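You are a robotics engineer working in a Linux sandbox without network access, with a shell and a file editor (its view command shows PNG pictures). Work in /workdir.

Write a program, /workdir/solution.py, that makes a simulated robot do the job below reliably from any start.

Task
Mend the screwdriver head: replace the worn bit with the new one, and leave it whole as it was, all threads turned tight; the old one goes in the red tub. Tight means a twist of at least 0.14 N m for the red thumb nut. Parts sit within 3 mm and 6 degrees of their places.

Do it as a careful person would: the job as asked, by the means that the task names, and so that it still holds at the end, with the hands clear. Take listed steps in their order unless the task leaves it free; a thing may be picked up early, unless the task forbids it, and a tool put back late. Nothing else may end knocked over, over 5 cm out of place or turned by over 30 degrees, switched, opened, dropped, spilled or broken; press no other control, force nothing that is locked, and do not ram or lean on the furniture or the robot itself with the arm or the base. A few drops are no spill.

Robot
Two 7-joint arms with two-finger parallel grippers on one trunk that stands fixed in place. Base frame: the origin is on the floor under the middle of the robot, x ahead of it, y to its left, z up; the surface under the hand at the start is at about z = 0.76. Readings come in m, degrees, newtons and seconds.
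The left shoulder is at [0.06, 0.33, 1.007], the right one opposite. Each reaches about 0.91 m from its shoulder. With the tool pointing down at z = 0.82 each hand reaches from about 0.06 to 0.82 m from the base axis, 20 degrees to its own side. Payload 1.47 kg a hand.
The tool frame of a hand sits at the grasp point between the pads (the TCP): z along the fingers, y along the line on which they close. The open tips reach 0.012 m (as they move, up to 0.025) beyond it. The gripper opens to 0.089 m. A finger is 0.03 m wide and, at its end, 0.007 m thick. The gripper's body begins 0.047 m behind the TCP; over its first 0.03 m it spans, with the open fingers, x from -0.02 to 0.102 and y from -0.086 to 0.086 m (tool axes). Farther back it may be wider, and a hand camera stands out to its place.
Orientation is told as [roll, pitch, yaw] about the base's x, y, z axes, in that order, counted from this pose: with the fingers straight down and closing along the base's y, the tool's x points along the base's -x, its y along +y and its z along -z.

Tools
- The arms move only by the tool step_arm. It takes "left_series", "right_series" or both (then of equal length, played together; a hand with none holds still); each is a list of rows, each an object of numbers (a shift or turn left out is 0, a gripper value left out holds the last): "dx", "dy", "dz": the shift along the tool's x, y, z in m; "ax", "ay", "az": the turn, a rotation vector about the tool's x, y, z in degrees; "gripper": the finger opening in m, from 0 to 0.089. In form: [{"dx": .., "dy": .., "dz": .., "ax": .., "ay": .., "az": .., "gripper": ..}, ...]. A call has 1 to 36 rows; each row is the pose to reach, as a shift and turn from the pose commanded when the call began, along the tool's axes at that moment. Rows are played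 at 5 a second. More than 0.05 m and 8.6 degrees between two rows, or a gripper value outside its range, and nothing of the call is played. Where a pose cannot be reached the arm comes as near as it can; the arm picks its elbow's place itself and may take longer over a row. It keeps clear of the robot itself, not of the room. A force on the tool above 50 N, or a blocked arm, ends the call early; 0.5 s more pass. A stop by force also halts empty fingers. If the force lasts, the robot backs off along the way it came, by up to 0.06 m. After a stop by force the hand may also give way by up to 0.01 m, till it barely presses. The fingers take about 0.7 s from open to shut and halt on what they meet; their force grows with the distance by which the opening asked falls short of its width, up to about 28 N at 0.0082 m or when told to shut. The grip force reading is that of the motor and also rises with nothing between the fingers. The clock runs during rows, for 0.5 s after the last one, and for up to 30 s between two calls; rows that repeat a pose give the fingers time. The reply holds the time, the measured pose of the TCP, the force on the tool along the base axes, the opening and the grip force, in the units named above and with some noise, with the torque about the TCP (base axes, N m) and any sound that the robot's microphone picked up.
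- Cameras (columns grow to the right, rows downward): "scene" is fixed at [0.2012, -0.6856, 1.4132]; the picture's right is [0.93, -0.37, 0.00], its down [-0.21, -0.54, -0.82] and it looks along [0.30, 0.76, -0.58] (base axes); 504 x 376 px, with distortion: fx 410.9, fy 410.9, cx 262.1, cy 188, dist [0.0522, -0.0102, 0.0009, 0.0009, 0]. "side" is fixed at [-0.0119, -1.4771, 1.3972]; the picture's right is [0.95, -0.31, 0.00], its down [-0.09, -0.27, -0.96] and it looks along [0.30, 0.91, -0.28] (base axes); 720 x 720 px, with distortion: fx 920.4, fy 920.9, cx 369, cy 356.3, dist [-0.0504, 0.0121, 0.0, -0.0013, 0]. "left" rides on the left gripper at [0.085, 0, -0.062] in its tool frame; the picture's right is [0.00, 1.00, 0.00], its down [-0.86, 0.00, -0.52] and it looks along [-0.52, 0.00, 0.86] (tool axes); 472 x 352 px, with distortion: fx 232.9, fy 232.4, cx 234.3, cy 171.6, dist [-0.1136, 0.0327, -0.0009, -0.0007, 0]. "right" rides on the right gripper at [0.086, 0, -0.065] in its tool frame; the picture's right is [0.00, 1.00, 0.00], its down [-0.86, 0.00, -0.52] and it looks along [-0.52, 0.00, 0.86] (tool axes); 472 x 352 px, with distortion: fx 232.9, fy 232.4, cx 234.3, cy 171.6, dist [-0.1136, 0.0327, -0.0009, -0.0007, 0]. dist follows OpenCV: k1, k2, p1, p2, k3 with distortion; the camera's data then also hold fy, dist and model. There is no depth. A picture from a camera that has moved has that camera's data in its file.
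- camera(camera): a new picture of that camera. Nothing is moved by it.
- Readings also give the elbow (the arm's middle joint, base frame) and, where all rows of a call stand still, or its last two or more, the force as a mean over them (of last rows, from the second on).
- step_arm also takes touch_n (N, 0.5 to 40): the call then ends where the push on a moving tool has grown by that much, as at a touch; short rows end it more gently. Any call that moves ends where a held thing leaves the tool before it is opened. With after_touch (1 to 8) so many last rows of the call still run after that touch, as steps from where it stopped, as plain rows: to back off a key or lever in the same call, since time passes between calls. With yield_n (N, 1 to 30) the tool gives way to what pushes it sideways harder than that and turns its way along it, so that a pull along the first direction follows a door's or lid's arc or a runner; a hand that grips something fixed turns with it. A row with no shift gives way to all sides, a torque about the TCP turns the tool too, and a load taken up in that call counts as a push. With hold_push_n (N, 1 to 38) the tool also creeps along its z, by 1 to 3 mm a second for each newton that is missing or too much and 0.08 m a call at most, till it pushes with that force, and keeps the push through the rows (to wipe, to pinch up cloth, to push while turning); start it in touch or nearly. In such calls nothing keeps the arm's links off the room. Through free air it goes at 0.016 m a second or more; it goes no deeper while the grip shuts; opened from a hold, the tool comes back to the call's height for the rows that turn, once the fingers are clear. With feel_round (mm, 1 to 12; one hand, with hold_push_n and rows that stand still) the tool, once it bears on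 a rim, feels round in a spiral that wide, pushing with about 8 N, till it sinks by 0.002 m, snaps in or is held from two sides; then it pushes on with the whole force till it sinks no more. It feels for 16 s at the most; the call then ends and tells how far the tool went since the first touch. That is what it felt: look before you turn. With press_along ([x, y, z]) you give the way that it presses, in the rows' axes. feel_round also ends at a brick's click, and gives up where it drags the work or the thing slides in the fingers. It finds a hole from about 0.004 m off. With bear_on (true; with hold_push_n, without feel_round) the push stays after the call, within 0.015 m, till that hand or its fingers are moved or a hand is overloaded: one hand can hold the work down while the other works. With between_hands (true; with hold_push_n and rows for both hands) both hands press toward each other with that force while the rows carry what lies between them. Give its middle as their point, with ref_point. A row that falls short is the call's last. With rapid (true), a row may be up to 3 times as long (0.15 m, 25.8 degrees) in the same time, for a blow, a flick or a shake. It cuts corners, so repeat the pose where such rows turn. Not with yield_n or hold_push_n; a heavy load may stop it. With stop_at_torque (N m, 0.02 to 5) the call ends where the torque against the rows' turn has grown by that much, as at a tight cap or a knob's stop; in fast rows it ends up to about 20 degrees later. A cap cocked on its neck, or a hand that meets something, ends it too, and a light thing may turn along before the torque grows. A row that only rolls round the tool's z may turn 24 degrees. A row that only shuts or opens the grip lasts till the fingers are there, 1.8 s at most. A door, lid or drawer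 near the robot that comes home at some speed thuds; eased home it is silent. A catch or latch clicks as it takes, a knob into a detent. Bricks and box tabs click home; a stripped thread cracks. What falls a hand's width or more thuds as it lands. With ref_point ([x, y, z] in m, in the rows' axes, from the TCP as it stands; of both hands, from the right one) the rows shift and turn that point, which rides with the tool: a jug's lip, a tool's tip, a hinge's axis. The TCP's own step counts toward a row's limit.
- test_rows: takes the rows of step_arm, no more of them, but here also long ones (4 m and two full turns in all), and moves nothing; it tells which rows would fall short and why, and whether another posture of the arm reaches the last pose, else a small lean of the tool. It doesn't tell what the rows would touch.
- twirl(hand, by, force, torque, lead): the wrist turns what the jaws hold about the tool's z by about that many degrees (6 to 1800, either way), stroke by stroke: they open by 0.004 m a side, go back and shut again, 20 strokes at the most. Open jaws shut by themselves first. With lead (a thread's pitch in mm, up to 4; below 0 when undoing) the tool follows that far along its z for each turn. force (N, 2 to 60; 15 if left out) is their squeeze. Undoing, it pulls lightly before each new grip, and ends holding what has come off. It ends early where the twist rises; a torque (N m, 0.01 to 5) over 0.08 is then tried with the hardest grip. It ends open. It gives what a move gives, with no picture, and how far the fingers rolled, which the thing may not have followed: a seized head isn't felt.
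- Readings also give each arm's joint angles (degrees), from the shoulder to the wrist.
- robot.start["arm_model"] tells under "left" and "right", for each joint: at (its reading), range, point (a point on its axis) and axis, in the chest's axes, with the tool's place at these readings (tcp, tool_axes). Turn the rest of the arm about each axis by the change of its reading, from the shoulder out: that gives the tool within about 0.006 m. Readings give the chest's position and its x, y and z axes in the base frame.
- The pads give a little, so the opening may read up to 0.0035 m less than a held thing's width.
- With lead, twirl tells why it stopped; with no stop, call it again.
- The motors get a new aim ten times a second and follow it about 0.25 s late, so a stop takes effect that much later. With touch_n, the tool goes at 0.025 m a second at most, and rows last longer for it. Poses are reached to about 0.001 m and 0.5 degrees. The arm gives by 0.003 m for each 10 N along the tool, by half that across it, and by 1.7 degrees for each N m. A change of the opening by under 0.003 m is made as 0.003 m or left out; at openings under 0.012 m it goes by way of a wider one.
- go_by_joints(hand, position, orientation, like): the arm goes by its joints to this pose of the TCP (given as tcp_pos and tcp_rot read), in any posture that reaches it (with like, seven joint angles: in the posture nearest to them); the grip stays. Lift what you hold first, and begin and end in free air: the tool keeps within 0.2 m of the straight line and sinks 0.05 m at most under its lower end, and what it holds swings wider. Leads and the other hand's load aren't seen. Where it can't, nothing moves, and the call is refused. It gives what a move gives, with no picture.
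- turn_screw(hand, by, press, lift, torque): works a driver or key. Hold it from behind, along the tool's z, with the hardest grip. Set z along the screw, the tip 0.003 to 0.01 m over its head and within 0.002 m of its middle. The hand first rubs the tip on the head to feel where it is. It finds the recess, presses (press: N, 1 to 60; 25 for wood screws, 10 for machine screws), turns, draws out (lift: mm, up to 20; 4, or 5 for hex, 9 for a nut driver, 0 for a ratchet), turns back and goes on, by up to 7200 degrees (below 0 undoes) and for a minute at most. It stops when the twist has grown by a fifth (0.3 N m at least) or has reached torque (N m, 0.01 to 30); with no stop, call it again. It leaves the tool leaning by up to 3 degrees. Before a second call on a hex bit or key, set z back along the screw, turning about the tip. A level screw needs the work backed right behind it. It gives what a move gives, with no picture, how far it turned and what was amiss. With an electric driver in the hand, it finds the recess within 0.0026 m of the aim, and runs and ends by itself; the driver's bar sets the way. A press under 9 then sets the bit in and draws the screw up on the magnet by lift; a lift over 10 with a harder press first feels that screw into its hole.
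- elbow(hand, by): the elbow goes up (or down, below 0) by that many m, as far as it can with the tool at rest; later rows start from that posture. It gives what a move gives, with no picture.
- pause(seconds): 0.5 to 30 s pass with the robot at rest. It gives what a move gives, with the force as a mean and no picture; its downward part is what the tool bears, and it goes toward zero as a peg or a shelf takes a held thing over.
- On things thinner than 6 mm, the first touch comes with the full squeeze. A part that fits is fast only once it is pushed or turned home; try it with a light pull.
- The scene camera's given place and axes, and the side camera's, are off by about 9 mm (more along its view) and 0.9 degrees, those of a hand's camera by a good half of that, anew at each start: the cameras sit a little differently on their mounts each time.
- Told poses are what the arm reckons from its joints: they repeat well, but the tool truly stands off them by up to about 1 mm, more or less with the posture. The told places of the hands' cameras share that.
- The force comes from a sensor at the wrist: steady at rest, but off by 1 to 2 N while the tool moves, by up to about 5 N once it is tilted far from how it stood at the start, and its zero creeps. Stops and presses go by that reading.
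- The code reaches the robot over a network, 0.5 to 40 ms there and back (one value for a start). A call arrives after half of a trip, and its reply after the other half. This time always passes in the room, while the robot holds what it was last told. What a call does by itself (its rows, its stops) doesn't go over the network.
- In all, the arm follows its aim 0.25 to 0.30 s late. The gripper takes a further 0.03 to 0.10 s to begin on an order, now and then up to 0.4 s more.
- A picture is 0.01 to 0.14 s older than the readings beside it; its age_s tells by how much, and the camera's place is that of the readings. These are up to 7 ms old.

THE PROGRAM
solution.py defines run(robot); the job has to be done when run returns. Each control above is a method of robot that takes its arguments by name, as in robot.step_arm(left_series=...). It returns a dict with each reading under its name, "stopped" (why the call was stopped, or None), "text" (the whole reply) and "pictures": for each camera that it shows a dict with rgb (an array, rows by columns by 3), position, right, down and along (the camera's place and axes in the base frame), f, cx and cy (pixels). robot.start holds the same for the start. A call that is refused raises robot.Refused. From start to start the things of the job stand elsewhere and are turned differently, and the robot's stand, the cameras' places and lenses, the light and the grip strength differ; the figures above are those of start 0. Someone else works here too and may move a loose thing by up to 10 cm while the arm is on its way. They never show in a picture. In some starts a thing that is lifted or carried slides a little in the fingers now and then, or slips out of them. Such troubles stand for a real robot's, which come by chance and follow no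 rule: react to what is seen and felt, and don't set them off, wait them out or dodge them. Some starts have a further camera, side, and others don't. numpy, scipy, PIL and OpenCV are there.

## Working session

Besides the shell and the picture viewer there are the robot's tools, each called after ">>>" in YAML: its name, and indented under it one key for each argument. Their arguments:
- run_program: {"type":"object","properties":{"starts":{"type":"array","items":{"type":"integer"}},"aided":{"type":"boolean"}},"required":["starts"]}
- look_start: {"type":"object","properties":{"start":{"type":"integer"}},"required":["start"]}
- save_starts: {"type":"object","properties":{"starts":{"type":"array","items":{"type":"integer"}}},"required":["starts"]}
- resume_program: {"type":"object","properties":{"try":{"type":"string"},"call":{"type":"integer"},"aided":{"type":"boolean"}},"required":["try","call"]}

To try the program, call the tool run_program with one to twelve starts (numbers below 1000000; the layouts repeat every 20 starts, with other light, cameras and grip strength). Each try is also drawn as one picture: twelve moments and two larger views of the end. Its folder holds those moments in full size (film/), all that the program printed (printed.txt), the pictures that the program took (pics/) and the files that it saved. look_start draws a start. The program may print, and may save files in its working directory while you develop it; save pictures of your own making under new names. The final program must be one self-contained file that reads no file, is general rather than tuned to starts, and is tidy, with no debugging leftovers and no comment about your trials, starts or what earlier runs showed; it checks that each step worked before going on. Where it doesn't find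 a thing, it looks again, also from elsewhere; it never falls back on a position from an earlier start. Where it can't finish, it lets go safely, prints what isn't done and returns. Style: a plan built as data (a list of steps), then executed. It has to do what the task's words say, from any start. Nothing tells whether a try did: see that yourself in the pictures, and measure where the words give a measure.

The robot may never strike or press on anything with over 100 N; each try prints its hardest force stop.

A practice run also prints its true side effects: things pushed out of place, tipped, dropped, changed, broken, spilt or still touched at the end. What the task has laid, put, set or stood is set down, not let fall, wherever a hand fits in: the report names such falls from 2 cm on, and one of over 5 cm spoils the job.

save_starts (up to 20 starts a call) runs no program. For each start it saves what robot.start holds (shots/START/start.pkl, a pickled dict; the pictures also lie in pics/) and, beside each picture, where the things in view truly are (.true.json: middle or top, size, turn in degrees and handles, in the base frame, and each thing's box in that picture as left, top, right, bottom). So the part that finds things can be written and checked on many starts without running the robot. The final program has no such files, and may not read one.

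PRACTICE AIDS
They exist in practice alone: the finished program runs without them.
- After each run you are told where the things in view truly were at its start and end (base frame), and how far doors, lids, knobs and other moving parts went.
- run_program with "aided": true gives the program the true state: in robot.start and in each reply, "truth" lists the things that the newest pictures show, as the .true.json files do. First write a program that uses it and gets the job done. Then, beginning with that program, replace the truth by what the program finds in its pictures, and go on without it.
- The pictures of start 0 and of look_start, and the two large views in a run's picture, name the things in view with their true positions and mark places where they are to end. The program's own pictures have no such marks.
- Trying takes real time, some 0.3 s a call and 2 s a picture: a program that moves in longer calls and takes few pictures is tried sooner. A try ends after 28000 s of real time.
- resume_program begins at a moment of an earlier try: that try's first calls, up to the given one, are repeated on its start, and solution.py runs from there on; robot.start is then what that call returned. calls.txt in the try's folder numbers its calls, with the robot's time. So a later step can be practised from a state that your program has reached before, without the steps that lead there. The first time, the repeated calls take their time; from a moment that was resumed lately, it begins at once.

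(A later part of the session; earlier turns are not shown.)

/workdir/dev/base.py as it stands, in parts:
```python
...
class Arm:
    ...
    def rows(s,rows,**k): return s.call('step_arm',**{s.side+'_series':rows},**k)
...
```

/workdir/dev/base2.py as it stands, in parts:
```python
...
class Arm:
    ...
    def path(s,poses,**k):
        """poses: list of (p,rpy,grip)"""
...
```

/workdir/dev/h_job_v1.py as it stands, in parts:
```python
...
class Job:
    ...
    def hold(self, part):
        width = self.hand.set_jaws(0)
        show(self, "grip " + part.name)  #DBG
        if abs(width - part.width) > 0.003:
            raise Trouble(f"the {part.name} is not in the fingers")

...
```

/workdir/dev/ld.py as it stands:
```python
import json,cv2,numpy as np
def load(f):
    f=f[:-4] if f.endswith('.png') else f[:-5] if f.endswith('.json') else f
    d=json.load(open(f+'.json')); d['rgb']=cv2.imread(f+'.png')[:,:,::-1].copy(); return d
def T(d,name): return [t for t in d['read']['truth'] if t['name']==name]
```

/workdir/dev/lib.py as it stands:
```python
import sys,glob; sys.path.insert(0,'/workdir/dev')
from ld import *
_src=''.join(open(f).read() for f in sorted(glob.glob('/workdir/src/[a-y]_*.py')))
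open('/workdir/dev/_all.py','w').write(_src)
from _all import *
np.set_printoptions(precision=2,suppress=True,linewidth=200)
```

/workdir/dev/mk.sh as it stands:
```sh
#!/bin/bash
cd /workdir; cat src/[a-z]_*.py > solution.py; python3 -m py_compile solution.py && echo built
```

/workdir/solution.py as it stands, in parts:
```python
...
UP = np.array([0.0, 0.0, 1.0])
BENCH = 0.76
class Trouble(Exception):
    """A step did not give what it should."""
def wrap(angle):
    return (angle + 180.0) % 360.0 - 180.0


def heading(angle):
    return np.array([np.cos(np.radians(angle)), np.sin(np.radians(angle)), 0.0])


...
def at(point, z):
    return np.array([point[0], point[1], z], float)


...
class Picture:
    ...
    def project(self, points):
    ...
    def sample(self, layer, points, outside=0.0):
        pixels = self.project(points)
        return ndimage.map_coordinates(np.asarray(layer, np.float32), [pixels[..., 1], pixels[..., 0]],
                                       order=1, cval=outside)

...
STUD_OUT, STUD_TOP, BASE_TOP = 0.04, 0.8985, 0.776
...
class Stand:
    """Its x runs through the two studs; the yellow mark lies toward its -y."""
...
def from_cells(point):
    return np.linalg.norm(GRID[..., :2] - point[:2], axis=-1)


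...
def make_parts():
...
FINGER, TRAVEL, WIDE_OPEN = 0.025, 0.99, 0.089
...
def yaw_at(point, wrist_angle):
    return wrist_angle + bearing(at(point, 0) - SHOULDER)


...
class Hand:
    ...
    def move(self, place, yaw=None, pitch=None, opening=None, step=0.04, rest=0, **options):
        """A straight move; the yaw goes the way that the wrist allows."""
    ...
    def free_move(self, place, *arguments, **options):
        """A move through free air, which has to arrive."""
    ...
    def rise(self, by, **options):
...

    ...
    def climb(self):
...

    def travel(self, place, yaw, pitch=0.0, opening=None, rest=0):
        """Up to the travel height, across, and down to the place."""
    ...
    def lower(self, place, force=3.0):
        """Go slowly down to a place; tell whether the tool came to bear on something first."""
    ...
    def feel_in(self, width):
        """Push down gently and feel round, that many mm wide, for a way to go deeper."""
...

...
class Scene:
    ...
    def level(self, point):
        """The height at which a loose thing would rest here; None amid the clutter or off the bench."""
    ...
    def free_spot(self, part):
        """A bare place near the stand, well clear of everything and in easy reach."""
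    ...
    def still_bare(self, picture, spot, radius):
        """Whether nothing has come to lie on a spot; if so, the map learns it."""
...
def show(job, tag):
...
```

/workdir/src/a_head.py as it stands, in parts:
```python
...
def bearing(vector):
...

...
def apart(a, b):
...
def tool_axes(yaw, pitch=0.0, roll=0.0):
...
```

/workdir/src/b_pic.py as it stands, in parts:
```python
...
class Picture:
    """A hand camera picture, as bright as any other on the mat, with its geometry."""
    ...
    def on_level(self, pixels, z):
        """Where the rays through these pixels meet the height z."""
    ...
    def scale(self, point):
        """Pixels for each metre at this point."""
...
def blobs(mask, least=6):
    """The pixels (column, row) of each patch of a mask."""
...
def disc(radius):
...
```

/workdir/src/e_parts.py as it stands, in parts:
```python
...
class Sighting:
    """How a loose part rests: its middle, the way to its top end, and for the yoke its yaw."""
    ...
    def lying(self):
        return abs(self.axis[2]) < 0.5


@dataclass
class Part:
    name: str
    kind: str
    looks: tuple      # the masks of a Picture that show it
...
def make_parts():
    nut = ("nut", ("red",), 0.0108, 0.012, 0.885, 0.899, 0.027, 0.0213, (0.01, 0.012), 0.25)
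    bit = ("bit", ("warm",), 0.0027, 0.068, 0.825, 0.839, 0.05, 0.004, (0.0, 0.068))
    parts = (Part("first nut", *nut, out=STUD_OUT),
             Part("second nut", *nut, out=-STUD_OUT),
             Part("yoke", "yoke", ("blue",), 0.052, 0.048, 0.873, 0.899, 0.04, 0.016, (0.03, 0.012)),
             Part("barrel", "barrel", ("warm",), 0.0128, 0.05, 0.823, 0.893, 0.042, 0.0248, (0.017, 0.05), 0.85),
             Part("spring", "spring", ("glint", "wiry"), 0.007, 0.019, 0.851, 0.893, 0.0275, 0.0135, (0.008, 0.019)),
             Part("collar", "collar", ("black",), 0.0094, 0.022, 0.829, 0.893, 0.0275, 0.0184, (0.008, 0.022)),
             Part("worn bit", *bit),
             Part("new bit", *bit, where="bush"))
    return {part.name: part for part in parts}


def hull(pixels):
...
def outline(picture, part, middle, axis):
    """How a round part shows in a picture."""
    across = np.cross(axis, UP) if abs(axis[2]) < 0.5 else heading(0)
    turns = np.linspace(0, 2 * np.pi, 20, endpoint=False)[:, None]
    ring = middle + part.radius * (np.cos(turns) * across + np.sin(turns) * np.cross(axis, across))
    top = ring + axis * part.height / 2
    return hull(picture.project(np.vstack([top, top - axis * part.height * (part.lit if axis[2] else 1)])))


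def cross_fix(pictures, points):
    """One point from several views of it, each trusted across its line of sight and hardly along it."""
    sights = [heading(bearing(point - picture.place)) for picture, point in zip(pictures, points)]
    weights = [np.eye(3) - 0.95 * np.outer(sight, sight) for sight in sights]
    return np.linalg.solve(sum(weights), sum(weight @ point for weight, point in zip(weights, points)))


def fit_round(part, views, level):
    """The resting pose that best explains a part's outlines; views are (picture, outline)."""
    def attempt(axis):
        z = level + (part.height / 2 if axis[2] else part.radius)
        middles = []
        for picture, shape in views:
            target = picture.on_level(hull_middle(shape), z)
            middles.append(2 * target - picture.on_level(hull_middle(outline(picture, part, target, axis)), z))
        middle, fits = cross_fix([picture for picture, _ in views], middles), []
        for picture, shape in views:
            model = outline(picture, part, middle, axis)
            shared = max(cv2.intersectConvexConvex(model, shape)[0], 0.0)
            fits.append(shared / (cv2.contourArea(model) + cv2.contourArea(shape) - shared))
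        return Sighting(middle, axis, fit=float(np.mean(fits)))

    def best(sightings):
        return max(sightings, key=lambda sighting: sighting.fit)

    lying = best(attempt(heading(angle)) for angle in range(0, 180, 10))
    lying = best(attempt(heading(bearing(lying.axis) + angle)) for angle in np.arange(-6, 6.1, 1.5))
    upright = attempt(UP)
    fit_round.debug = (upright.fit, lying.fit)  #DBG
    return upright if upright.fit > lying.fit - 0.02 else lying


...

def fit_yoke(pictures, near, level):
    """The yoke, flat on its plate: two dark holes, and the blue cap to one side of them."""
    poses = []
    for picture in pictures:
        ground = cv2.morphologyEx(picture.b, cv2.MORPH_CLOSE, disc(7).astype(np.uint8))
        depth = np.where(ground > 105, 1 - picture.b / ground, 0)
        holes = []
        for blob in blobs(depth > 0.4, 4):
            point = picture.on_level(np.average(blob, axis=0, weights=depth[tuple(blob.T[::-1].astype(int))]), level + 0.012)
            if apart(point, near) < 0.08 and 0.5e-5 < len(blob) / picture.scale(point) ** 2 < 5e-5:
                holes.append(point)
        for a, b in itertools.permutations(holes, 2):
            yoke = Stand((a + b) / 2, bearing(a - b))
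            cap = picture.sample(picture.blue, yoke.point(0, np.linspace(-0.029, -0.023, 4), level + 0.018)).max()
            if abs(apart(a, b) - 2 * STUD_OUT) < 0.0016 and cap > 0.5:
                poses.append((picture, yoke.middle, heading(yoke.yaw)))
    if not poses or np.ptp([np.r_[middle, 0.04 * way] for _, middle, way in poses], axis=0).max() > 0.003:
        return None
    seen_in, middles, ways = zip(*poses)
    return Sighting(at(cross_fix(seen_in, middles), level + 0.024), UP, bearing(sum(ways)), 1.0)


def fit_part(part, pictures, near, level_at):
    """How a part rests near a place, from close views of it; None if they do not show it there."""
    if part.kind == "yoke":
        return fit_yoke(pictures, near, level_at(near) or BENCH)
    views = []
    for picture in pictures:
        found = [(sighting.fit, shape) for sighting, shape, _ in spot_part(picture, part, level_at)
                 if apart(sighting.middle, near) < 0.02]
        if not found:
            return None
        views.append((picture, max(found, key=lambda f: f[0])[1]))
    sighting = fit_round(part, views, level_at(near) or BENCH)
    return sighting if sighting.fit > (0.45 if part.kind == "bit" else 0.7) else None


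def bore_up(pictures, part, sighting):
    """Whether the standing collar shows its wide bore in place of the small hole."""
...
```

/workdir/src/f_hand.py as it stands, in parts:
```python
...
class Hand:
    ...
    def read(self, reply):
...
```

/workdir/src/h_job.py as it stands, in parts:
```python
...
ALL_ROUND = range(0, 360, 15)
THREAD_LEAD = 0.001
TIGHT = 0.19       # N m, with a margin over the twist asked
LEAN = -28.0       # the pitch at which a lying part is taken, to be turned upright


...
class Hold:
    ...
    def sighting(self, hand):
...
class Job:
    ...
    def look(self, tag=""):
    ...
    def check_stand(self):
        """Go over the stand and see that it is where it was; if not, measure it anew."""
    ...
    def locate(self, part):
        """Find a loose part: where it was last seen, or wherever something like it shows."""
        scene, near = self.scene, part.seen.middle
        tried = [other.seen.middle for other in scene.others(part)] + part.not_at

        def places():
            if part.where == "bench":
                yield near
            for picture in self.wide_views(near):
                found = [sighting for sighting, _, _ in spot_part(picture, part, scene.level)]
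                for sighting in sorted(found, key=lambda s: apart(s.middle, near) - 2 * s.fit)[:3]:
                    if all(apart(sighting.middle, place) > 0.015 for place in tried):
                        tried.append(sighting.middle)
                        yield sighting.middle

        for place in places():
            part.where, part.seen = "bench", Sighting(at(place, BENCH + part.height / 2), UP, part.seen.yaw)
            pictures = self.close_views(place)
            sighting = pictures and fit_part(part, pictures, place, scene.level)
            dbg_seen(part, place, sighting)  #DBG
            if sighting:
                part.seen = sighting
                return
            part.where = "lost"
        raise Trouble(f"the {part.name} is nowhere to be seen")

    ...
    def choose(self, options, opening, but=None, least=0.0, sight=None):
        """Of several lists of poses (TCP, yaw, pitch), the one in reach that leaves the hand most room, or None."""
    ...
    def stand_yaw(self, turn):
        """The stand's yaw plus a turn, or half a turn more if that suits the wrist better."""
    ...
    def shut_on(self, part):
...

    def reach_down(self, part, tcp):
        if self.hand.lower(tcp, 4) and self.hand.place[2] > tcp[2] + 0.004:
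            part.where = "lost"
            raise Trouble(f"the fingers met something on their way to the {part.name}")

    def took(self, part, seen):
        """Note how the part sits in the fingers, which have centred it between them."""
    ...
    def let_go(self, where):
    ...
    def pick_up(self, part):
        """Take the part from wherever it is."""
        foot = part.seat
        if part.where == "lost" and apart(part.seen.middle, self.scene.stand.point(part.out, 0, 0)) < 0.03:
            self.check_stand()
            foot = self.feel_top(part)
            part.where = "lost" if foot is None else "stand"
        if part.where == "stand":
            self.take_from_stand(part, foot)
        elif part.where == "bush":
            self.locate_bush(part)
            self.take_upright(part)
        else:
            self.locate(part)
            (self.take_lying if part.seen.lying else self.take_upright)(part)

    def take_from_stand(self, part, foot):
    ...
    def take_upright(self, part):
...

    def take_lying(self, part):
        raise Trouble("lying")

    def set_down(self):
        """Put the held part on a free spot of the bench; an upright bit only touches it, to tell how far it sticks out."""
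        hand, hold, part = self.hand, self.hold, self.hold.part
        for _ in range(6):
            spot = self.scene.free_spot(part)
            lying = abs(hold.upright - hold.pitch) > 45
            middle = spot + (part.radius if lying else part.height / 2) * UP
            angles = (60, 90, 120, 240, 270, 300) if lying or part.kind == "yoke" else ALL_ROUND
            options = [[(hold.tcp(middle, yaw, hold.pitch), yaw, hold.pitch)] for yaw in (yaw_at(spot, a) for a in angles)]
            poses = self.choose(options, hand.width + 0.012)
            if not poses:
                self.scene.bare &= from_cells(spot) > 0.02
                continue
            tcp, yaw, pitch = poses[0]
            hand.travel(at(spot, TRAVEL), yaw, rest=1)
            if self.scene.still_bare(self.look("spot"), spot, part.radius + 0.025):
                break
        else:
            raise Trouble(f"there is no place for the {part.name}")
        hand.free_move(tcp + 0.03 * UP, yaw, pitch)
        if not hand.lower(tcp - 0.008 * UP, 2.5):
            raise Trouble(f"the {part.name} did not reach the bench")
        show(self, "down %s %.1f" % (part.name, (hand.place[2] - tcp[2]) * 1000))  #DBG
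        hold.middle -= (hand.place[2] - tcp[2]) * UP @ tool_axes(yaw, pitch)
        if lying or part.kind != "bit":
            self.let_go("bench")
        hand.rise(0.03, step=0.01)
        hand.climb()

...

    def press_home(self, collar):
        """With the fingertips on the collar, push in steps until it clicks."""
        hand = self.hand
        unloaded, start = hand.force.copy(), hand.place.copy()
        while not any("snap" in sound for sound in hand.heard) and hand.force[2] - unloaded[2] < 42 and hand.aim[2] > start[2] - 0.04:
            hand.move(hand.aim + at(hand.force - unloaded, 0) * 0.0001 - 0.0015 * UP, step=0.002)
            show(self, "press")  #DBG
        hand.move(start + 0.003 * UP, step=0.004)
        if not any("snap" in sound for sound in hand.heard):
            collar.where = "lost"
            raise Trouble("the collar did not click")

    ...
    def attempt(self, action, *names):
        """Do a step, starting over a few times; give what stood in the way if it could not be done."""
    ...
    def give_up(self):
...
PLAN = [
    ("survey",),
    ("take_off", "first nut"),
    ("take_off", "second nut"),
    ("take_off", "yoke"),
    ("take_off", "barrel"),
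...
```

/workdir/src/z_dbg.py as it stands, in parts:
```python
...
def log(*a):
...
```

View /workdir/m.png

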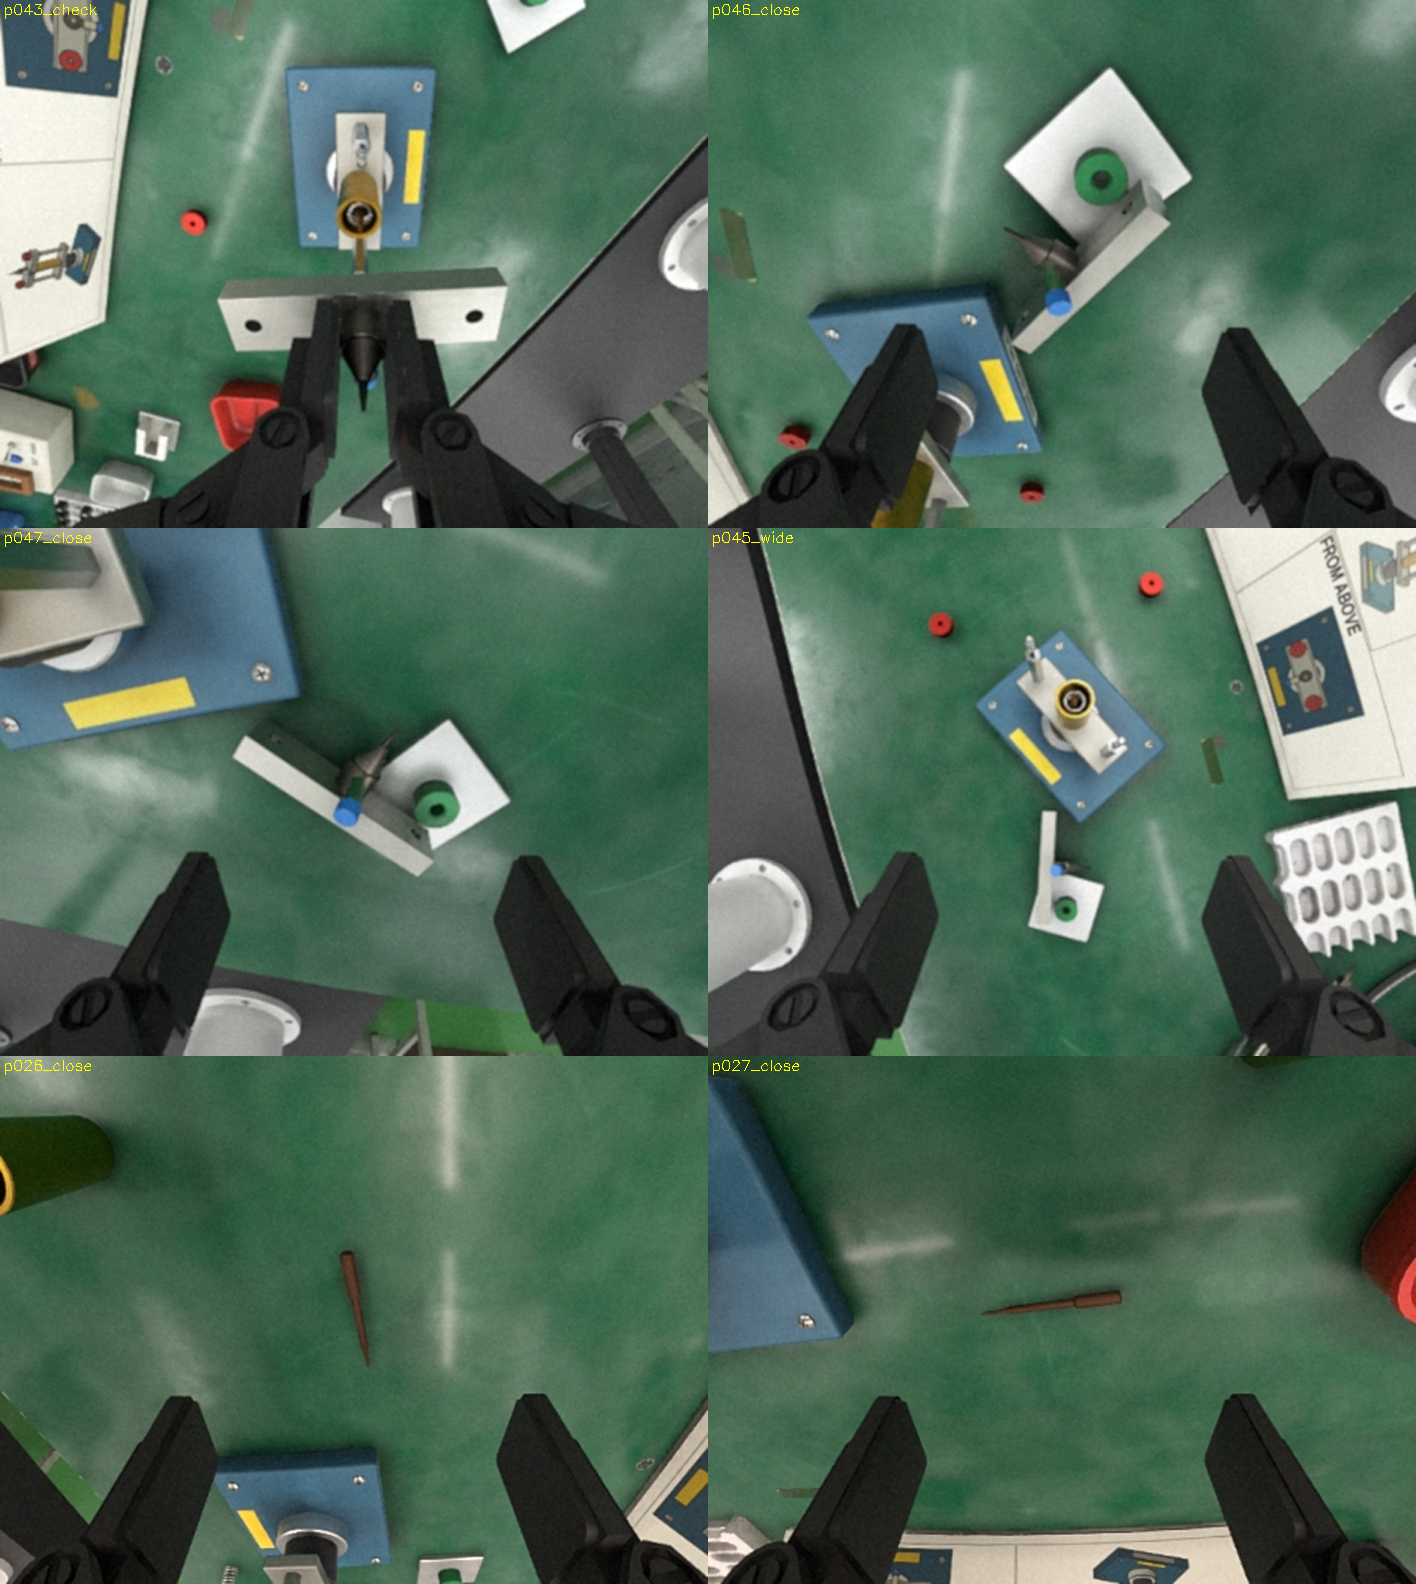

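```bash
cd /workdir; cat > dev/t12.py <<'E'
from lib import *
import re
def holes_in(picture, near, z):
    ground = cv2.morphologyEx(picture.b, cv2.MORPH_CLOSE, disc(9).astype(np.uint8))
    depth = np.where(ground > 105, 1 - picture.b / ground, 0)
    out=[]
    for blob in blobs(depth > 0.4, 4):
        point = picture.on_level(np.average(blob, axis=0, weights=depth[tuple(blob.T[::-1].astype(int))]), z)
        if apart(point, near) < 0.08 and 0.5e-5 < len(blob) / picture.scale(point) ** 2 < 5e-5:
            out.append(point)
    return out
for run in sorted(glob.glob('/workdir/runs/01[49]_start*')):
    L=open(run+'/log.txt').read().split('\n'); inh=False
    for i,l in enumerate(L):
        if l.startswith('  hold'):
            inh='yoke' in L[i-1]; hold=np.array(re.findall(r'-?\d+\.\d*',l)[:3],float)
        if inh and ('down' in l or 'sunk' in l or 'TROUBLE' in l): inh=False; print('      ',l[:20])
        if inh and '  pic' in l:
            d=load(run+'/'+l.split()[1]); p=Picture(d,np.array(d['mount']))
            tcp=np.array(d['read']['right_tcp_pos']); rot=d['read']['right_tcp_rot']; A=tool_axes(*rot[::-1])
            # into tool frame, z up
            F=np.diag([1,-1,-1.]); p.place=F@A.T@(p.place-tcp); p.axes=F@A.T@p.axes
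            z=-(hold[2]/1000+0.012)
            H=holes_in(p,np.zeros(3),z)
            prs=[(a,b) for a,b in itertools.permutations(H,2) if abs(a[1]-0.04)<0.008 and abs(b[1]+0.04)<0.008 and abs(a[0]-b[0])<0.01]
            for a,b in prs:
                k=0.08/apart(a,b); m=(a+b)/2; m2=p.place+(m-p.place)*k
                print(run[-11:],l.split()[1][5:9],'hold',hold,'at level',m[:2]*1000,'sep %.2f'%(apart(a,b)*1000),'free',m2[0].round(5)*1000,(-m2[2]-0.012).round(4)*1000,'yaw %.2f'%(bearing(a-b)-90))
            if not prs: print(run,l,'none',np.array(H)*1000)
E
cd dev; python3 t12.py | awk '{if($1=="down"||$1=="sunk"||$1=="TROUBLE") printf "  -> %s %s\n",$1,$3; else printf "%s",$0}' | sed -E 's/([0-9]\.[0-9]{2})[0-9]+/\1/g'
```

```text
/014_start0 spot hold [-0.32 -0.   15.8 ] at level [-1.53  0.18] sep 80.80 free -0.66 14.9 yaw -0.03  -> down 0.3
/014_start0 chec hold [-0.18  0.   16.  ] at level [-1.35 -0.38] sep 81.13 free -0.12 14.7 yaw -0.45  -> sunk 9.0
/014_start3 spot hold [ 0.06 -0.   16.1 ] at level [-1.05  0.05] sep 81.29 free 0.27 14.6 yaw 0.20  -> down -0.3
/014_start3 chec hold [-0.1 -0.  16.1] at level [-0.91 -0.34] sep 81.08 free 0.2 14.8 yaw -0.21  -> sunk 0.2
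/014_start4 spot hold [ 0.66 -0.   15.6 ] at level [-0.02 -0.22] sep 80.78 free 0.76 14.7 yaw -0.27  -> down 0.1
/014_start4 chec hold [-0.45 -0.   15.8 ] at level [-1.44  0.08] sep 81.28 free -0.12 14.3 yaw -0.01  -> sunk 0.0
/014_start5 spot hold [ 0.49 -0.   16.3 ] at level [-0.25  0.19] sep 80.99 free 0.9 15.0 yaw 0.13  -> down -0.4
/019_start1 spot hold [-0.17 -0.   16.2 ] at level [-1.01  0.19] sep 81.03 free 0.12 15.0 yaw -0.16  -> down 0.0
/019_start1 chec hold [ 0.36  0.   15.2 ] at level [-1.01 -0.04] sep 80.93 free 0.02 14.1 yaw -0.08  -> sunk 0.1
019_start10 spot hold [ 0.17  0.   15.9 ] at level [-0.44 -0.13] sep 80.79 free 0.44 15.0 yaw 0.19  -> down 0.2
019_start10 chec hold [-0.73 -0.   15.8 ] at level [-1.73  0.11] sep 81.13 free -0.46 14.5 yaw -0.13  -> sunk 0.0
019_start11 spot hold [-0.04  0.   15.9 ] at level [-0.8   0.19] sep 81.23 free 0.53 14.6 yaw -0.30  -> down -0.2
019_start11 chec hold [ 0.45  0.   16.2 ] at level [-0.47  0.23] sep 81.23 free 0.85 14.9 yaw 0.06  -> sunk -0.2
019_start12 spot hold [-0.74  0.   16.5 ] at level [-1.77 -0.03] sep 81.27 free -0.29 14.9 yaw -0.40  -> down -0.2
  -> TROUBLE part
019_start12 chec hold [-0.22  0.   15.9 ] at level [-0.95  0.29] sep 81.20 free 0.44 14.4 yaw 0.06_start12 chec hold [-0.22  0.   15.9 ] at level [-1.31  0.14] sep 81.15 free 0.03 14.5 yaw -0.05  -> sunk 0.0
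019_start12 chec hold [-0.44  0.   16.1 ] at level [-1.98 -0.05] sep 81.07 free -0.73 14.8 yaw -0.31  -> sunk 0.0
019_start12 chec hold [-0.18  0.   16.1 ] at level [-1.58  0.14] sep 81.16 free -0.22 14.7 yaw -0.44  -> sunk 0.1
019_start12 chec hold [-0.02  0.   16.  ] at level [-1.19  0.29] sep 81.28 free 0.3 14.4 yaw 0.10  -> sunk -0.0
019_start12 chec hold [ 0.31 -0.   16.  ] at level [-0.81  0.27] sep 81.31 free 0.71 14.4 yaw -0.04  -> sunk -0.3
/019_start2 spot hold [ 0.22  0.   16.2 ] at level [-0.78 -0.42] sep 81.21 free 0.48 14.8 yaw 0.08  -> down -0.1
/019_start2 chec hold [-0.51 -0.   16.  ] at level [ 1.23 -0.22] sep 78.84 free 0.01 17.4 yaw 3.87  -> sunk 27.9
/019_start5 spot hold [-0.03  0.   15.9 ] at level [-1.24 -0.04] sep 81.29 free 0.27 14.3 yaw -0.04  -> down -0.9
/019_start5 chec hold [-0.04  0.   15.3 ] at level [-0.86 -0.02] sep 80.60 free -0.16 14.5 yaw -0.13  -> sunk 0.2
/019_start6 spot hold [ 0.09  0.   16.6 ] at level [-1.05  0.1 ] sep 80.90 free -0.13 15.5 yaw -0.06  -> down -0.1
/019_start6 chec hold [ 0.22 -0.   16.1 ] at level [ 0.29 -0.14] sep 79.65 free -0.06 16.5 yaw -5.15  -> sunk 27.4
/019_start7 spot hold [-0.38 -0.   16.1 ] at level [-1.   -0.48] sep 80.87 free -0.18 15.2 yaw -0.36  -> down -0.1
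/019_start7 chec hold [ 0.36 -0.   15.6 ] at level [-1.18 -0.2 ] sep 80.69 free -0.51 14.9 yaw 0.03  -> sunk -0.4
/019_start8 spot hold [-0.04  0.   16.2 ] at level [-1.19  0.06] sep 81.28 free 0.12 14.8 yaw -0.04  -> down -0.5
/019_start8 chec hold [ 0.1 -0.  15.9] at level [-0.87 -0.12] sep 80.79 free -0.05 15.0 yaw -0.28  -> sunk 0.0
/019_start9 spot hold [-0.6  0.  15.2] at level [0.09 0.04] sep 79.83 free -0.09 15.4 yaw -4.40  -> down 1.4
```

```bash
cd /workdir; cp solution.py dev/sol_019.py; cat > dev/ed.py <<'E'
def sub(f,a,b):
    f='/workdir/src/'+f; s=open(f).read(); assert s.count(a)==1,(f,a,s.count(a)); open(f,'w').write(s.replace(a,b))
def between(f,a,b,new):
    f='/workdir/src/'+f; s=open(f).read(); assert s.count(a)==1,(f,a,s.count(a)); i=s.index(a); j=s.index(b,i+1); open(f,'w').write(s[:i]+new+s[j:])
E
cd dev; python3 - <<'E'
from ed import *
# ---- parts
sub('e_parts.py','''        return abs(self.axis[2]) < 0.5

''','''        return abs(self.axis[2]) < 0.5

    @property
    def upright(self):
        return self.axis[2] >= 0.5

''')
sub('e_parts.py','''("bit", ("warm",), 0.0027,''','''("bit", ("warm",), 0.0032,''')
between('e_parts.py','''    ring = middle + part.radius''','''def cross_fix''','''    ring = part.radius * (np.cos(turns) * across + np.sin(turns) * np.cross(axis, across))
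    top = middle + axis * part.height / 2
    foot = top - axis * part.height * (part.lit if axis[2] else 1)
    return hull(picture.project(np.vstack([top + ring * (0.35 if part.kind == "bit" else 1), foot + ring])))


''')
sub('e_parts.py','''for angle in range(0, 180, 10))''','''for angle in range(0, 360 if part.kind == "bit" else 180, 10))''')
between('e_parts.py','def fit_yoke(','def fit_part(','''def hole_pairs(picture, near, z):
    """Any two dark holes in a pale plate at the height z."""
    ground = cv2.morphologyEx(picture.b, cv2.MORPH_CLOSE, disc(9).astype(np.uint8))
    depth = np.where(ground > 105, 1 - picture.b / ground, 0)
    holes = []
    for blob in blobs(depth > 0.4, 4):
        point = picture.on_level(np.average(blob, axis=0, weights=depth[tuple(blob.T[::-1].astype(int))]), z)
        if apart(point, near) < 0.08 and 0.5e-5 < len(blob) / picture.scale(point) ** 2 < 5e-5:
            holes.append(point)
    return itertools.permutations(holes, 2)


def fit_yoke(pictures, near, level):
    """The yoke, flat on its plate: two dark holes, and the blue cap to one side of them."""
    poses = []
    for picture in pictures:
        for a, b in hole_pairs(picture, near, level + 0.012):
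            yoke = Stand((a + b) / 2, bearing(a - b))
            cap = picture.sample(picture.blue, yoke.point(0, np.linspace(-0.029, -0.023, 4), level + 0.018)).max()
            if abs(apart(a, b) - 2 * STUD_OUT) < 0.002 and cap > 0.5:
                poses.append((picture, yoke.middle, heading(yoke.yaw)))
    if not poses or np.ptp([np.r_[middle, 0.04 * way] for _, middle, way in poses], axis=0).max() > 0.003:
        return None
    seen_in, middles, ways = zip(*poses)
    return Sighting(at(cross_fix(seen_in, middles), level + 0.024), UP, bearing(sum(ways)), 1.0)


def held_yoke(picture, guess):
    """How the yoke truly hangs in the fingers; how far apart its holes seem tells how far it has slid."""
    for a, b in hole_pairs(picture, guess.middle, guess.middle[2] - 0.013):
        middle = picture.place + ((a + b) / 2 - picture.place) * 2 * STUD_OUT / apart(a, b)
        if abs(wrap(bearing(a - b) - guess.yaw)) < 25 and apart(middle, guess.middle) < 0.01:
            return Sighting(middle + 0.013 * UP, UP, bearing(a - b))
    return guess


''')
sub('e_parts.py','''    return sighting if sighting.fit > (0.45''','''    if part.kind == "collar" and sighting.upright and bore_up(pictures, part, sighting):
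        sighting.axis = -UP
    if part.kind == "collar" and sighting.lying and sighting.axis @ part.seen.axis < 0:
        sighting.axis = -sighting.axis
    return sighting if sighting.fit > (0.45''')
# ---- job
sub('h_job.py','''            part.where, part.seen = "bench", Sighting(at(place, BENCH + part.height / 2), UP, part.seen.yaw)
''','''            part.where, part.seen.middle = "bench", at(place, BENCH + part.height / 2)
''')
sub('h_job.py','''            self.locate(part)
            (self.take_lying if part.seen.lying else self.take_upright)(part)
''','''            self.take_from_bench(part)

    def take_from_bench(self, part):
        """Take a loose part; one that has fallen over is first stood up, a quarter turn at a time, unless it is a bit."""
        for turns in range(5):
            self.locate(part)
            if part.seen.upright:
                return self.take_upright(part)
            self.take_fallen(part, either_end=turns == 0 and part.kind not in ("bit", "yoke"))
            if part.kind == "bit":
                return None
            self.set_down()
        raise Trouble(f"the {part.name} does not stand up")
''')
between('h_job.py','    def take_lying(','    def press_home(','''    def take_fallen(self, part, either_end):
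        """Take a part with the hand leaning back, so that leaning forward gives it a quarter turn."""
        hand, seen, opening = self.hand, part.seen, part.width + 0.016
        if seen.lying:
            yaws, ahead = bearing(-seen.axis) + np.array([0, 180][:1 + either_end]), min(part.grip - 0.004, 0.037) - part.height / 2
        else:
            yaws, ahead = ALL_ROUND, part.grip - 0.004 - part.radius
        over = at(seen.middle, (self.scene.level(seen.middle) or BENCH) + LEANING_FINGER)
        poses = self.choose([[(over - ahead * heading(yaw), yaw, LEAN)] for yaw in yaws], opening, part, -0.002)
        if not poses:
            raise Trouble(f"there is no room to take the {part.name}")
        tcp, yaw, _ = poses[0]
        hand.travel(tcp + 0.05 * UP, yaw, LEAN, opening)
        self.reach_down(part, tcp - 0.004 * UP, 0.008)
        show(self, "fallen %.1f" % ((hand.place[2] - tcp[2]) * 1000))  #DBG
        self.shut_on(part)
        self.took(part, Sighting(seen.middle, -heading(yaw) if seen.lying else seen.axis, seen.yaw))
        hand.rise(0.02, step=0.005)
        hand.climb()

    def set_down(self):
        """Put the held part on a free spot of the bench, as upright as the hand can turn it.

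        A bit stays as it was taken; an upright one only touches the bench, to tell how far it sticks out.
        """
        hand, hold, part = self.hand, self.hold, self.hold.part
        pitch = hold.pitch if part.kind == "bit" else min(hold.upright, hold.pitch + 90)
        lying = abs(hold.upright - pitch) > 45
        for _ in range(12):
            spot = self.scene.free_spot(part)
            middle = spot + (part.radius if lying else part.height / 2) * UP
            angles = (60, 90, 120, 240, 270, 300) if lying or part.kind == "yoke" else ALL_ROUND
            options = [[(hold.tcp(middle, yaw, pitch), yaw, pitch)] for yaw in (yaw_at(spot, a) for a in angles)]
            poses = self.choose(options, hand.width + 0.012, least=0.005)
            if not poses:
                self.scene.bare &= from_cells(spot) > 0.02
                continue
            tcp, yaw, _ = poses[0]
            hand.travel(at(spot, TRAVEL), yaw, rest=1)
            if self.scene.still_bare(self.look("spot"), spot, part.radius + 0.025):
                break
        else:
            raise Trouble(f"there is no place for the {part.name}")
        hand.free_move(tcp + 0.03 * UP, yaw, pitch)
        if not hand.lower(tcp - 0.008 * UP, 2.5):
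            raise Trouble(f"the {part.name} did not reach the bench")
        show(self, "down %s %.1f" % (part.name, (hand.place[2] - tcp[2]) * 1000))  #DBG
        hold.middle -= (hand.place[2] - tcp[2]) * UP @ tool_axes(yaw, pitch)
        if lying or part.kind != "bit":
            self.let_go("bench")
        hand.rise(0.03, step=0.01)
        hand.climb()

    def offer(self, part):
        """Bring the held part upright over its place; give the TCP at which its foot would be at the height 0."""
        hand, hold, stand = self.hand, self.hold, self.scene.stand
        middle, yaw, pitch = stand.point(part.out, 0, part.height / 2), self.stand_yaw(0), hold.upright
        if part.kind == "yoke":
            hand.travel(at(middle, TRAVEL), stand.yaw - hold.turn, rest=1)
            self.took(part, held_yoke(self.look("held"), hold.sighting(hand)))
            yaw = stand.yaw - self.hold.turn
        elif pitch > 45:
            options = [[(hold.tcp(middle + part.seat * UP, yaw, pitch), yaw, pitch)] for yaw in ALL_ROUND]
            poses = self.choose(options, hand.width + 0.012)
            if not poses:
                raise Trouble(f"there is no way to the stand with the {part.name}")
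            yaw = poses[0][1]
        base = self.hold.tcp(middle, yaw, pitch)
        hand.travel(base + (part.entry + 0.028) * UP, yaw, pitch)
        hand.free_move(base + (part.entry + 0.022) * UP, yaw)
        return base

    def put_on_stand(self, part):
        """Find the way in with light touches, lower the part until it bears, and let go."""
        hand = self.hand
        if not self.hold:
            self.pick_up(part)
        self.check_stand()
        base, home = self.offer(part), part.seat + {"nut": 0.005, "collar": 0.002}.get(part.kind, 0)
        for aside in PROBES:
            hand.move(at(base + aside, hand.aim[2]))
            if not hand.lower(base + aside + (part.entry - 0.007) * UP) or hand.place[2] - base[2] < part.entry - 0.005:
                break
            show(self, "probe %.1f" % ((hand.place[2] - base[2] - part.entry) * 1000))  #DBG
            hand.rise(0.003)
        else:
            raise Trouble(f"the {part.name} does not go on")
        bears = hand.lower(base + aside + (home - 0.01) * UP, 7 if part.kind == "yoke" else 3)
        show(self, "sunk %s %.1f" % (part.name, (hand.place[2] - base[2] - home) * 1000))  #DBG
        for width in (2, 3):
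            if bears and hand.place[2] - base[2] > home + 0.003:
                hand.feel_in(width)
                show(self, "felt %.1f" % ((hand.place[2] - base[2] - home) * 1000))  #DBG
        if not bears or not home - 0.004 < hand.place[2] - base[2] < part.entry - 0.005:
            raise Trouble(f"the {part.name} missed its place")
        self.let_go("stand")

''')
sub('h_job.py','''    def reach_down(self, part, tcp):
        if self.hand.lower(tcp, 4) and self.hand.place[2] > tcp[2] + 0.004:''','''    def reach_down(self, part, tcp, slack=0.004):
        if self.hand.lower(tcp, 4) and self.hand.place[2] > tcp[2] + slack:''')
sub('h_job.py','''LEAN = -28.0       # the pitch at which a lying part is taken, to be turned upright
''','''LEAN = -28.0       # the pitch at which a fallen part is taken
LEANING_FINGER = 0.027  # how far the fingertips then reach below the TCP
PROBES = [0.0005 * np.sqrt(k) * heading(137.5 * k) for k in range(25)]
''')
E
cd ..; dev/mk.sh; python3 - <<'E'
import pickle
s=pickle.load(open('/workdir/shots/0/start.pkl','rb')); import pprint; pprint.pprint(s['arm_model']['right'],width=170,compact=True)
E
grep -n "test_rows" dev/*.py | head
```

```text
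built
{'at': [62.66, -29.29, -23.72, 115.79, -11.37, 91.35, -138.55],
 'axis': [[0.0, 0.0, 1.0], [-0.8883, 0.4592, 0.0], [-0.2247, -0.4346, 0.8721], [-0.6521, 0.7321, 0.1968], [0.7497, 0.6614, 0.0238], [-0.6616, 0.7499, -0.0002],
          [0.0004, 0.0001, -1.0]],
 'point': [[0.06, -0.33, 0.0], [0.06, -0.33, 0.0], [-0.0058, -0.4573, 0.2555], [0.0322, -0.4298, 0.2791], [0.2977, -0.2159, 0.3632], [0.2977, -0.2159, 0.3632],
           [0.3547, -0.1656, 0.2662]],
 'range': [[-175.0, 175.0], [-116.0, 118.0], [-175.0, 175.0], [-3.0, 181.0], [-175.0, 175.0], [-95.0, 178.0], [-175.0, 175.0]],
 'slides': [False, False, False, False, False, False, False],
 'tcp': [0.3548, -0.1656, 0.1164],
 'tool_axes': [[-1.0, 0.0005, -0.0004], [0.0005, 1.0, 0.0001], [0.0004, 0.0001, -1.0]]}
```

```bash
cd /workdir; cat > dev/drop.py <<'E'

# ---- practice of the recovery: the fingers are opened on the way, once for each part
_todo = set(); _job = [None]; _rs = [None]
def dbg_rows(hand, rows, options):
    job = _job[0]
    if job is None or not job.hold or job.hold.part.name not in _todo or options or hand is not job.hand: return
    if np.hypot(rows[-1]["dx"], rows[-1]["dy"]) < 0.08 or hand.aim[2] < 0.98: return
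    _todo.discard(job.hold.part.name)
    k = _rs[0].randint(0, len(rows))
    rows += [dict(rows[-1]) for _ in range(min(6, 36 - len(rows)))]
    for i, r in enumerate(rows[k:]): r["gripper"] = hand.width + 0.012 if i < 3 else 0.0
    log("  OPENED on", job.hold.part.name, k, len(rows))
def run(robot):
    job = _job[0] = Job(robot); _rs[0] = np.random.RandomState(int(abs(job.hand.place.sum()) * 1e4) + SEED)
    _todo.update(DROPS)
    for step in STEPS:
        log("==", *step, "t%.0f" % job.hand.reply["time_s"], job.hand.joints)
        fault = job.attempt(*step)
        if fault:
            print("FAILED", step); job.give_up()
            if job.parts[step[1]].where == "stand": return
def dbg_trouble(job, action, names, fault):
    show(job, "TROUBLE " + fault)
    if "slipped" not in fault: print("t%.0f" % job.hand.reply["time_s"], *names, ":", fault[:60])
E
sed -i 's/for _ in range(6):\n            try/X/' src/h_job.py
python3 - <<'E'
import sys; sys.path.insert(0,'/workdir/dev')
from ed import *
sub('h_job.py','''        for _ in range(6):
            try:''','''        for _ in range(TRIES):
            try:''')
sub('h_job.py','''THREAD_LEAD = 0.001
''','''TRIES = 6
THREAD_LEAD = 0.001
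''')
E
dev/mk.sh; cat dev/drop.py >> solution.py; cat >> solution.py <<'E'
SEED=0; TRIES=3; DROPS=list(make_parts()); STEPS=PLAN[:9]
E
python3 -m py_compile solution.py
```

```text
built
```

>>> run_program:
  starts: [13,14,15,16]
  aided: true

```text
start 13: the program ran to its end; ended at 1056 s after 739 calls; force stops 0; side effects: head bit worn was dropped, not set down; picture: runs/020_start13/film.png
truly, at the start (base frame, m): service stand middle [0.42, -0.146, 0.83], turned -126.0 degrees; new bit middle [0.481, -0.439, 0.8], turned -87.0 degrees; brass barrel middle [0.42, -0.146, 0.848], turned -126.0 degrees; nose yoke middle [0.414, -0.141, 0.897], turned -126.0 degrees; red thumb nut middle [0.444, -0.114, 0.891], turned -126.0 degrees; red thumb nut middle [0.397, -0.178, 0.891], turned -126.0 degrees; head scrap top [0.441, 0.116, 0.764], turned -85.0 degrees; red tub middle [0.441, 0.116, 0.777], turned -85.0 degrees
truly, at the end (base frame, m): 
truly, parts that move: separator door turns from 0 (shut) to 110 (open) degrees: 0 at the start, 0 to 0 on the way, 0 at the end; vibration dial turns from -110 (shut) to 110 (open) degrees: -0 at the start, -0 to -0 on the way, -0 at the end; screwdriver trigger turns from 0 (shut) to 3 (open) degrees: -0 at the start, -0 to -0 on the way, -0 at the end; feeder power switch turns from -24 (shut) to 24 (open) degrees: 24 at the start, 24 to 24 on the way, 24 at the end; screwdriver direction switch slides from -4 (shut) to 4 (open) mm: -4 at the start, -4 to -4 on the way, -4 at the end; test button slides from 0 (shut) to 2 (open) mm: -0 at the start, -0 to -0 on the way, -0 at the end
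t444 yoke : the yoke is nowhere to be seen
t571 yoke : the yoke is nowhere to be seen
FAILED ('take_off', 'yoke')
t710 spring : there is no room to take the spring
t895 new bit : the fingers did not close on the new bit
t957 new bit : the new bit is nowhere to be seen
t1053 new bit : the new bit is nowhere to be seen
FAILED ('fit', 'new bit')

start 14: the program ran to its end; ended at 921 s after 621 calls; force stops 2, the hardest at 80 N; side effects: head bit worn was dropped, not set down; picture: runs/020_start14/film.png
truly, at the start (base frame, m): service stand middle [0.552, -0.105, 0.83], turned -143.0 degrees; new bit middle [0.49, -0.347, 0.8], turned -90.0 degrees; brass barrel middle [0.552, -0.105, 0.848], turned -143.0 degrees; nose yoke middle [0.547, -0.098, 0.897], turned -143.0 degrees; red thumb nut middle [0.584, -0.08, 0.891], turned -143.0 degrees; red thumb nut middle [0.52, -0.129, 0.891], turned -143.0 degrees; head scrap top [0.484, 0.207, 0.764], turned -80.0 degrees; red tub middle [0.484, 0.207, 0.777], turned -80.0 degrees; green bit stand middle [0.49, -0.347, 0.769], turned -90.0 degrees
truly, at the end (base frame, m): 
truly, parts that move: separator door turns from 0 (shut) to 110 (open) degrees: 0 at the start, 0 to 0 on the way, 0 at the end; screwdriver trigger turns from 0 (shut) to 3 (open) degrees: -0 at the start, -0 to -0 on the way, -0 at the end; hopper lid turns from 0 (shut) to 108 (open) degrees: -0 at the start, -0 to -0 on the way, -0 at the end; screwdriver direction switch slides from -4 (shut) to 4 (open) mm: -4 at the start, -4 to -4 on the way, -4 at the end; tester power switch turns from -24 (shut) to 24 (open) degrees: -24 at the start, -24 to -24 on the way, -24 at the end; test button slides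 from 0 (shut) to 2 (open) mm: -0 at the start, -0 to -0 on the way, -0 at the end
t352 yoke : a move was stopped: stopped in row 7 (right hand): the force
t615 collar : a move was stopped: stopped in row 7 (right hand): the force
t735 new bit : the fingers did not close on the new bit
t824 new bit : the new bit is nowhere to be seen
t918 new bit : the new bit is nowhere to be seen
FAILED ('fit', 'new bit')

start 15: the program ran to its end; ended at 1401 s after 941 calls; force stops 1, the hardest at 60 N; side effects: head collar on the floor; head spring is still touched; head bit worn was dropped, not set down; picture: runs/020_start15/film.png
truly, at the start (base frame, m): service stand middle [0.432, -0.219, 0.83], turned -104.0 degrees; new bit middle [0.441, -0.461, 0.8], turned -105.0 degrees; brass barrel middle [0.432, -0.219, 0.848], turned -104.0 degrees; nose yoke middle [0.423, -0.217, 0.897], turned -104.0 degrees; red thumb nut middle [0.442, -0.18, 0.891], turned -104.0 degrees; red thumb nut middle [0.422, -0.258, 0.891], turned -104.0 degrees; head scrap top [0.42, 0.105, 0.764], turned -97.0 degrees; green bit stand middle [0.441, -0.461, 0.769], turned -105.0 degrees; separator door middle [0.669, -0.691, 0.974], turned to 0.0 degrees (shut 0.0, open 110.0); vibration dial middle [0.659, -0.758, 1.068], turned to -0.0 degrees (shut -110.0, open 110.0); red tub middle [0.42, 0.105, 0.777], turned -97.0 degrees; tape strip middle [0.591, -0.335, 0.76], turned -91.0 degrees; clear screw tube middle [0.553, -0.709, 0.823]; screwdriver trigger middle [0.492, -0.713, 0.803], turned to -0.0 degrees (shut 0.0, open 3.0); auto-feed screwdriver middle [0.533, -0.662, 0.782], turned -141.0 degrees; screwdriver direction switch middle [0.442, -0.748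, 0.8], slid to -0.004 (shut -0.004, open 0.004)
truly, at the end (base frame, m): 
truly, parts that move: separator door turns from 0 (shut) to 110 (open) degrees: 0 at the start, 0 to 0 on the way, 0 at the end; vibration dial turns from -110 (shut) to 110 (open) degrees: -0 at the start, -0 to -0 on the way, -0 at the end; screwdriver trigger turns from 0 (shut) to 3 (open) degrees: -0 at the start, -0 to -0 on the way, -0 at the end; screwdriver direction switch slides from -4 (shut) to 4 (open) mm: -4 at the start, -4 to -4 on the way, -4 at the end; tester power switch turns from -24 (shut) to 24 (open) degrees: -24 at the start, -24 to -24 on the way, -24 at the end; test button slides from 0 (shut) to 2 (open) mm: -0 at the start, -0 to -0 on the way, -0 at the end
t471 barrel : there is no room to take the barrel
t739 spring : the spring is nowhere to be seen
t972 spring : the arm fell short of its aim
FAILED ('take_off', 'spring')
t1110 collar : the collar is nowhere to be seen
t1115 collar : a move was stopped: stopped in row 15 (right hand): the forc
FAILED ('take_off', 'collar')
t1229 new bit : the fingers did not close on the new bit
t1312 new bit : the new bit is nowhere to be seen
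t1398 new bit : the new bit is nowhere to be seen
FAILED ('fit', 'new bit')

start 16: the program ran to its end; ended at 980 s after 675 calls; force stops 0; side effects: head bit worn is still touched; picture: runs/020_start16/film.png
truly, at the start (base frame, m): service stand middle [0.569, -0.162, 0.83], turned -126.0 degrees; new bit middle [0.546, -0.334, 0.8], turned -105.0 degrees; brass barrel middle [0.569, -0.162, 0.848], turned -126.0 degrees; nose yoke middle [0.562, -0.157, 0.897], turned -126.0 degrees; red thumb nut middle [0.592, -0.129, 0.891], turned -126.0 degrees; red thumb nut middle [0.546, -0.194, 0.891], turned -126.0 degrees; head scrap top [0.548, 0.183, 0.764], turned -85.0 degrees; green bit stand middle [0.546, -0.334, 0.769], turned -105.0 degrees; red tub middle [0.548, 0.183, 0.777], turned -85.0 degrees
truly, at the end (base frame, m): service stand middle [0.568, -0.162, 0.83], turned -126.0 degrees; new bit middle [0.529, -0.213, 0.779], turned 41.0 degrees; return spring middle [0.441, -0.256, 0.769], turned -152.0 degrees; brass barrel middle [0.397, -0.186, 0.785], turned -126.0 degrees; nose yoke middle [0.43, -0.005, 0.784], turned -110.0 degrees; black collar middle [0.378, -0.11, 0.771], turned -102.0 degrees; red thumb nut middle [0.34, -0.092, 0.77], turned -155.0 degrees; red thumb nut middle [0.53, -0.103, 0.766], turned -28.0 degrees; worn bit middle [0.568, -0.162, 0.859], turned 8.0 degrees; head scrap top [0.548, 0.183, 0.764], turned -85.0 degrees; tape strip middle [0.704, -0.214, 0.76], turned -84.0 degrees; green bit stand middle [0.546, -0.334, 0.769], turned -105.0 degrees; round sticker middle [0.743, -0.146, 0.76], turned -14.0 degrees; screwdriver head leaflet middle [0.849, -0.053, 0.893], turned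 -85.0 degrees; torn foam tray middle [0.815, -0.358, 0.767], turned -87.0 degrees; red tub middle [0.548, 0.183, 0.777], turned -85.0 degrees
truly, parts that move: screwdriver direction switch slides from -4 (shut) to 4 (open) mm: -4 at the start, -4 to -4 on the way, -4 at the end; screwdriver trigger turns from 0 (shut) to 3 (open) degrees: -0 at the start, -0 to -0 on the way, -0 at the end; vibration dial turns from -110 (shut) to 110 (open) degrees: -0 at the start, -0 to -0 on the way, -0 at the end; separator door turns from 0 (shut) to 110 (open) degrees: 0 at the start, 0 to 0 on the way, 0 at the end; feeder power switch turns from -24 (shut) to 24 (open) degrees: 24 at the start, 24 to 24 on the way, 24 at the end; counter reset button slides from 0 (shut) to 2 (open) mm: -0 at the start, -0 to -0 on the way, -0 at the end; tester power switch turns from -24 (shut) to 24 (open) degrees: -24 at the start, -24 to -24 on the way, -24 at the end
t191 first nut : the first nut is nowhere to be seen
t247 first nut : the first nut is nowhere to be seen
FAILED ('take_off', 'first nut')
t422 second nut : the second nut is nowhere to be seen
t485 second nut : the second nut is nowhere to be seen
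FAILED ('take_off', 'second nut')
t666 barrel : the barrel is nowhere to be seen
t881 worn bit : the tub cannot be reached
FAILED ('scrap', 'worn bit')
```

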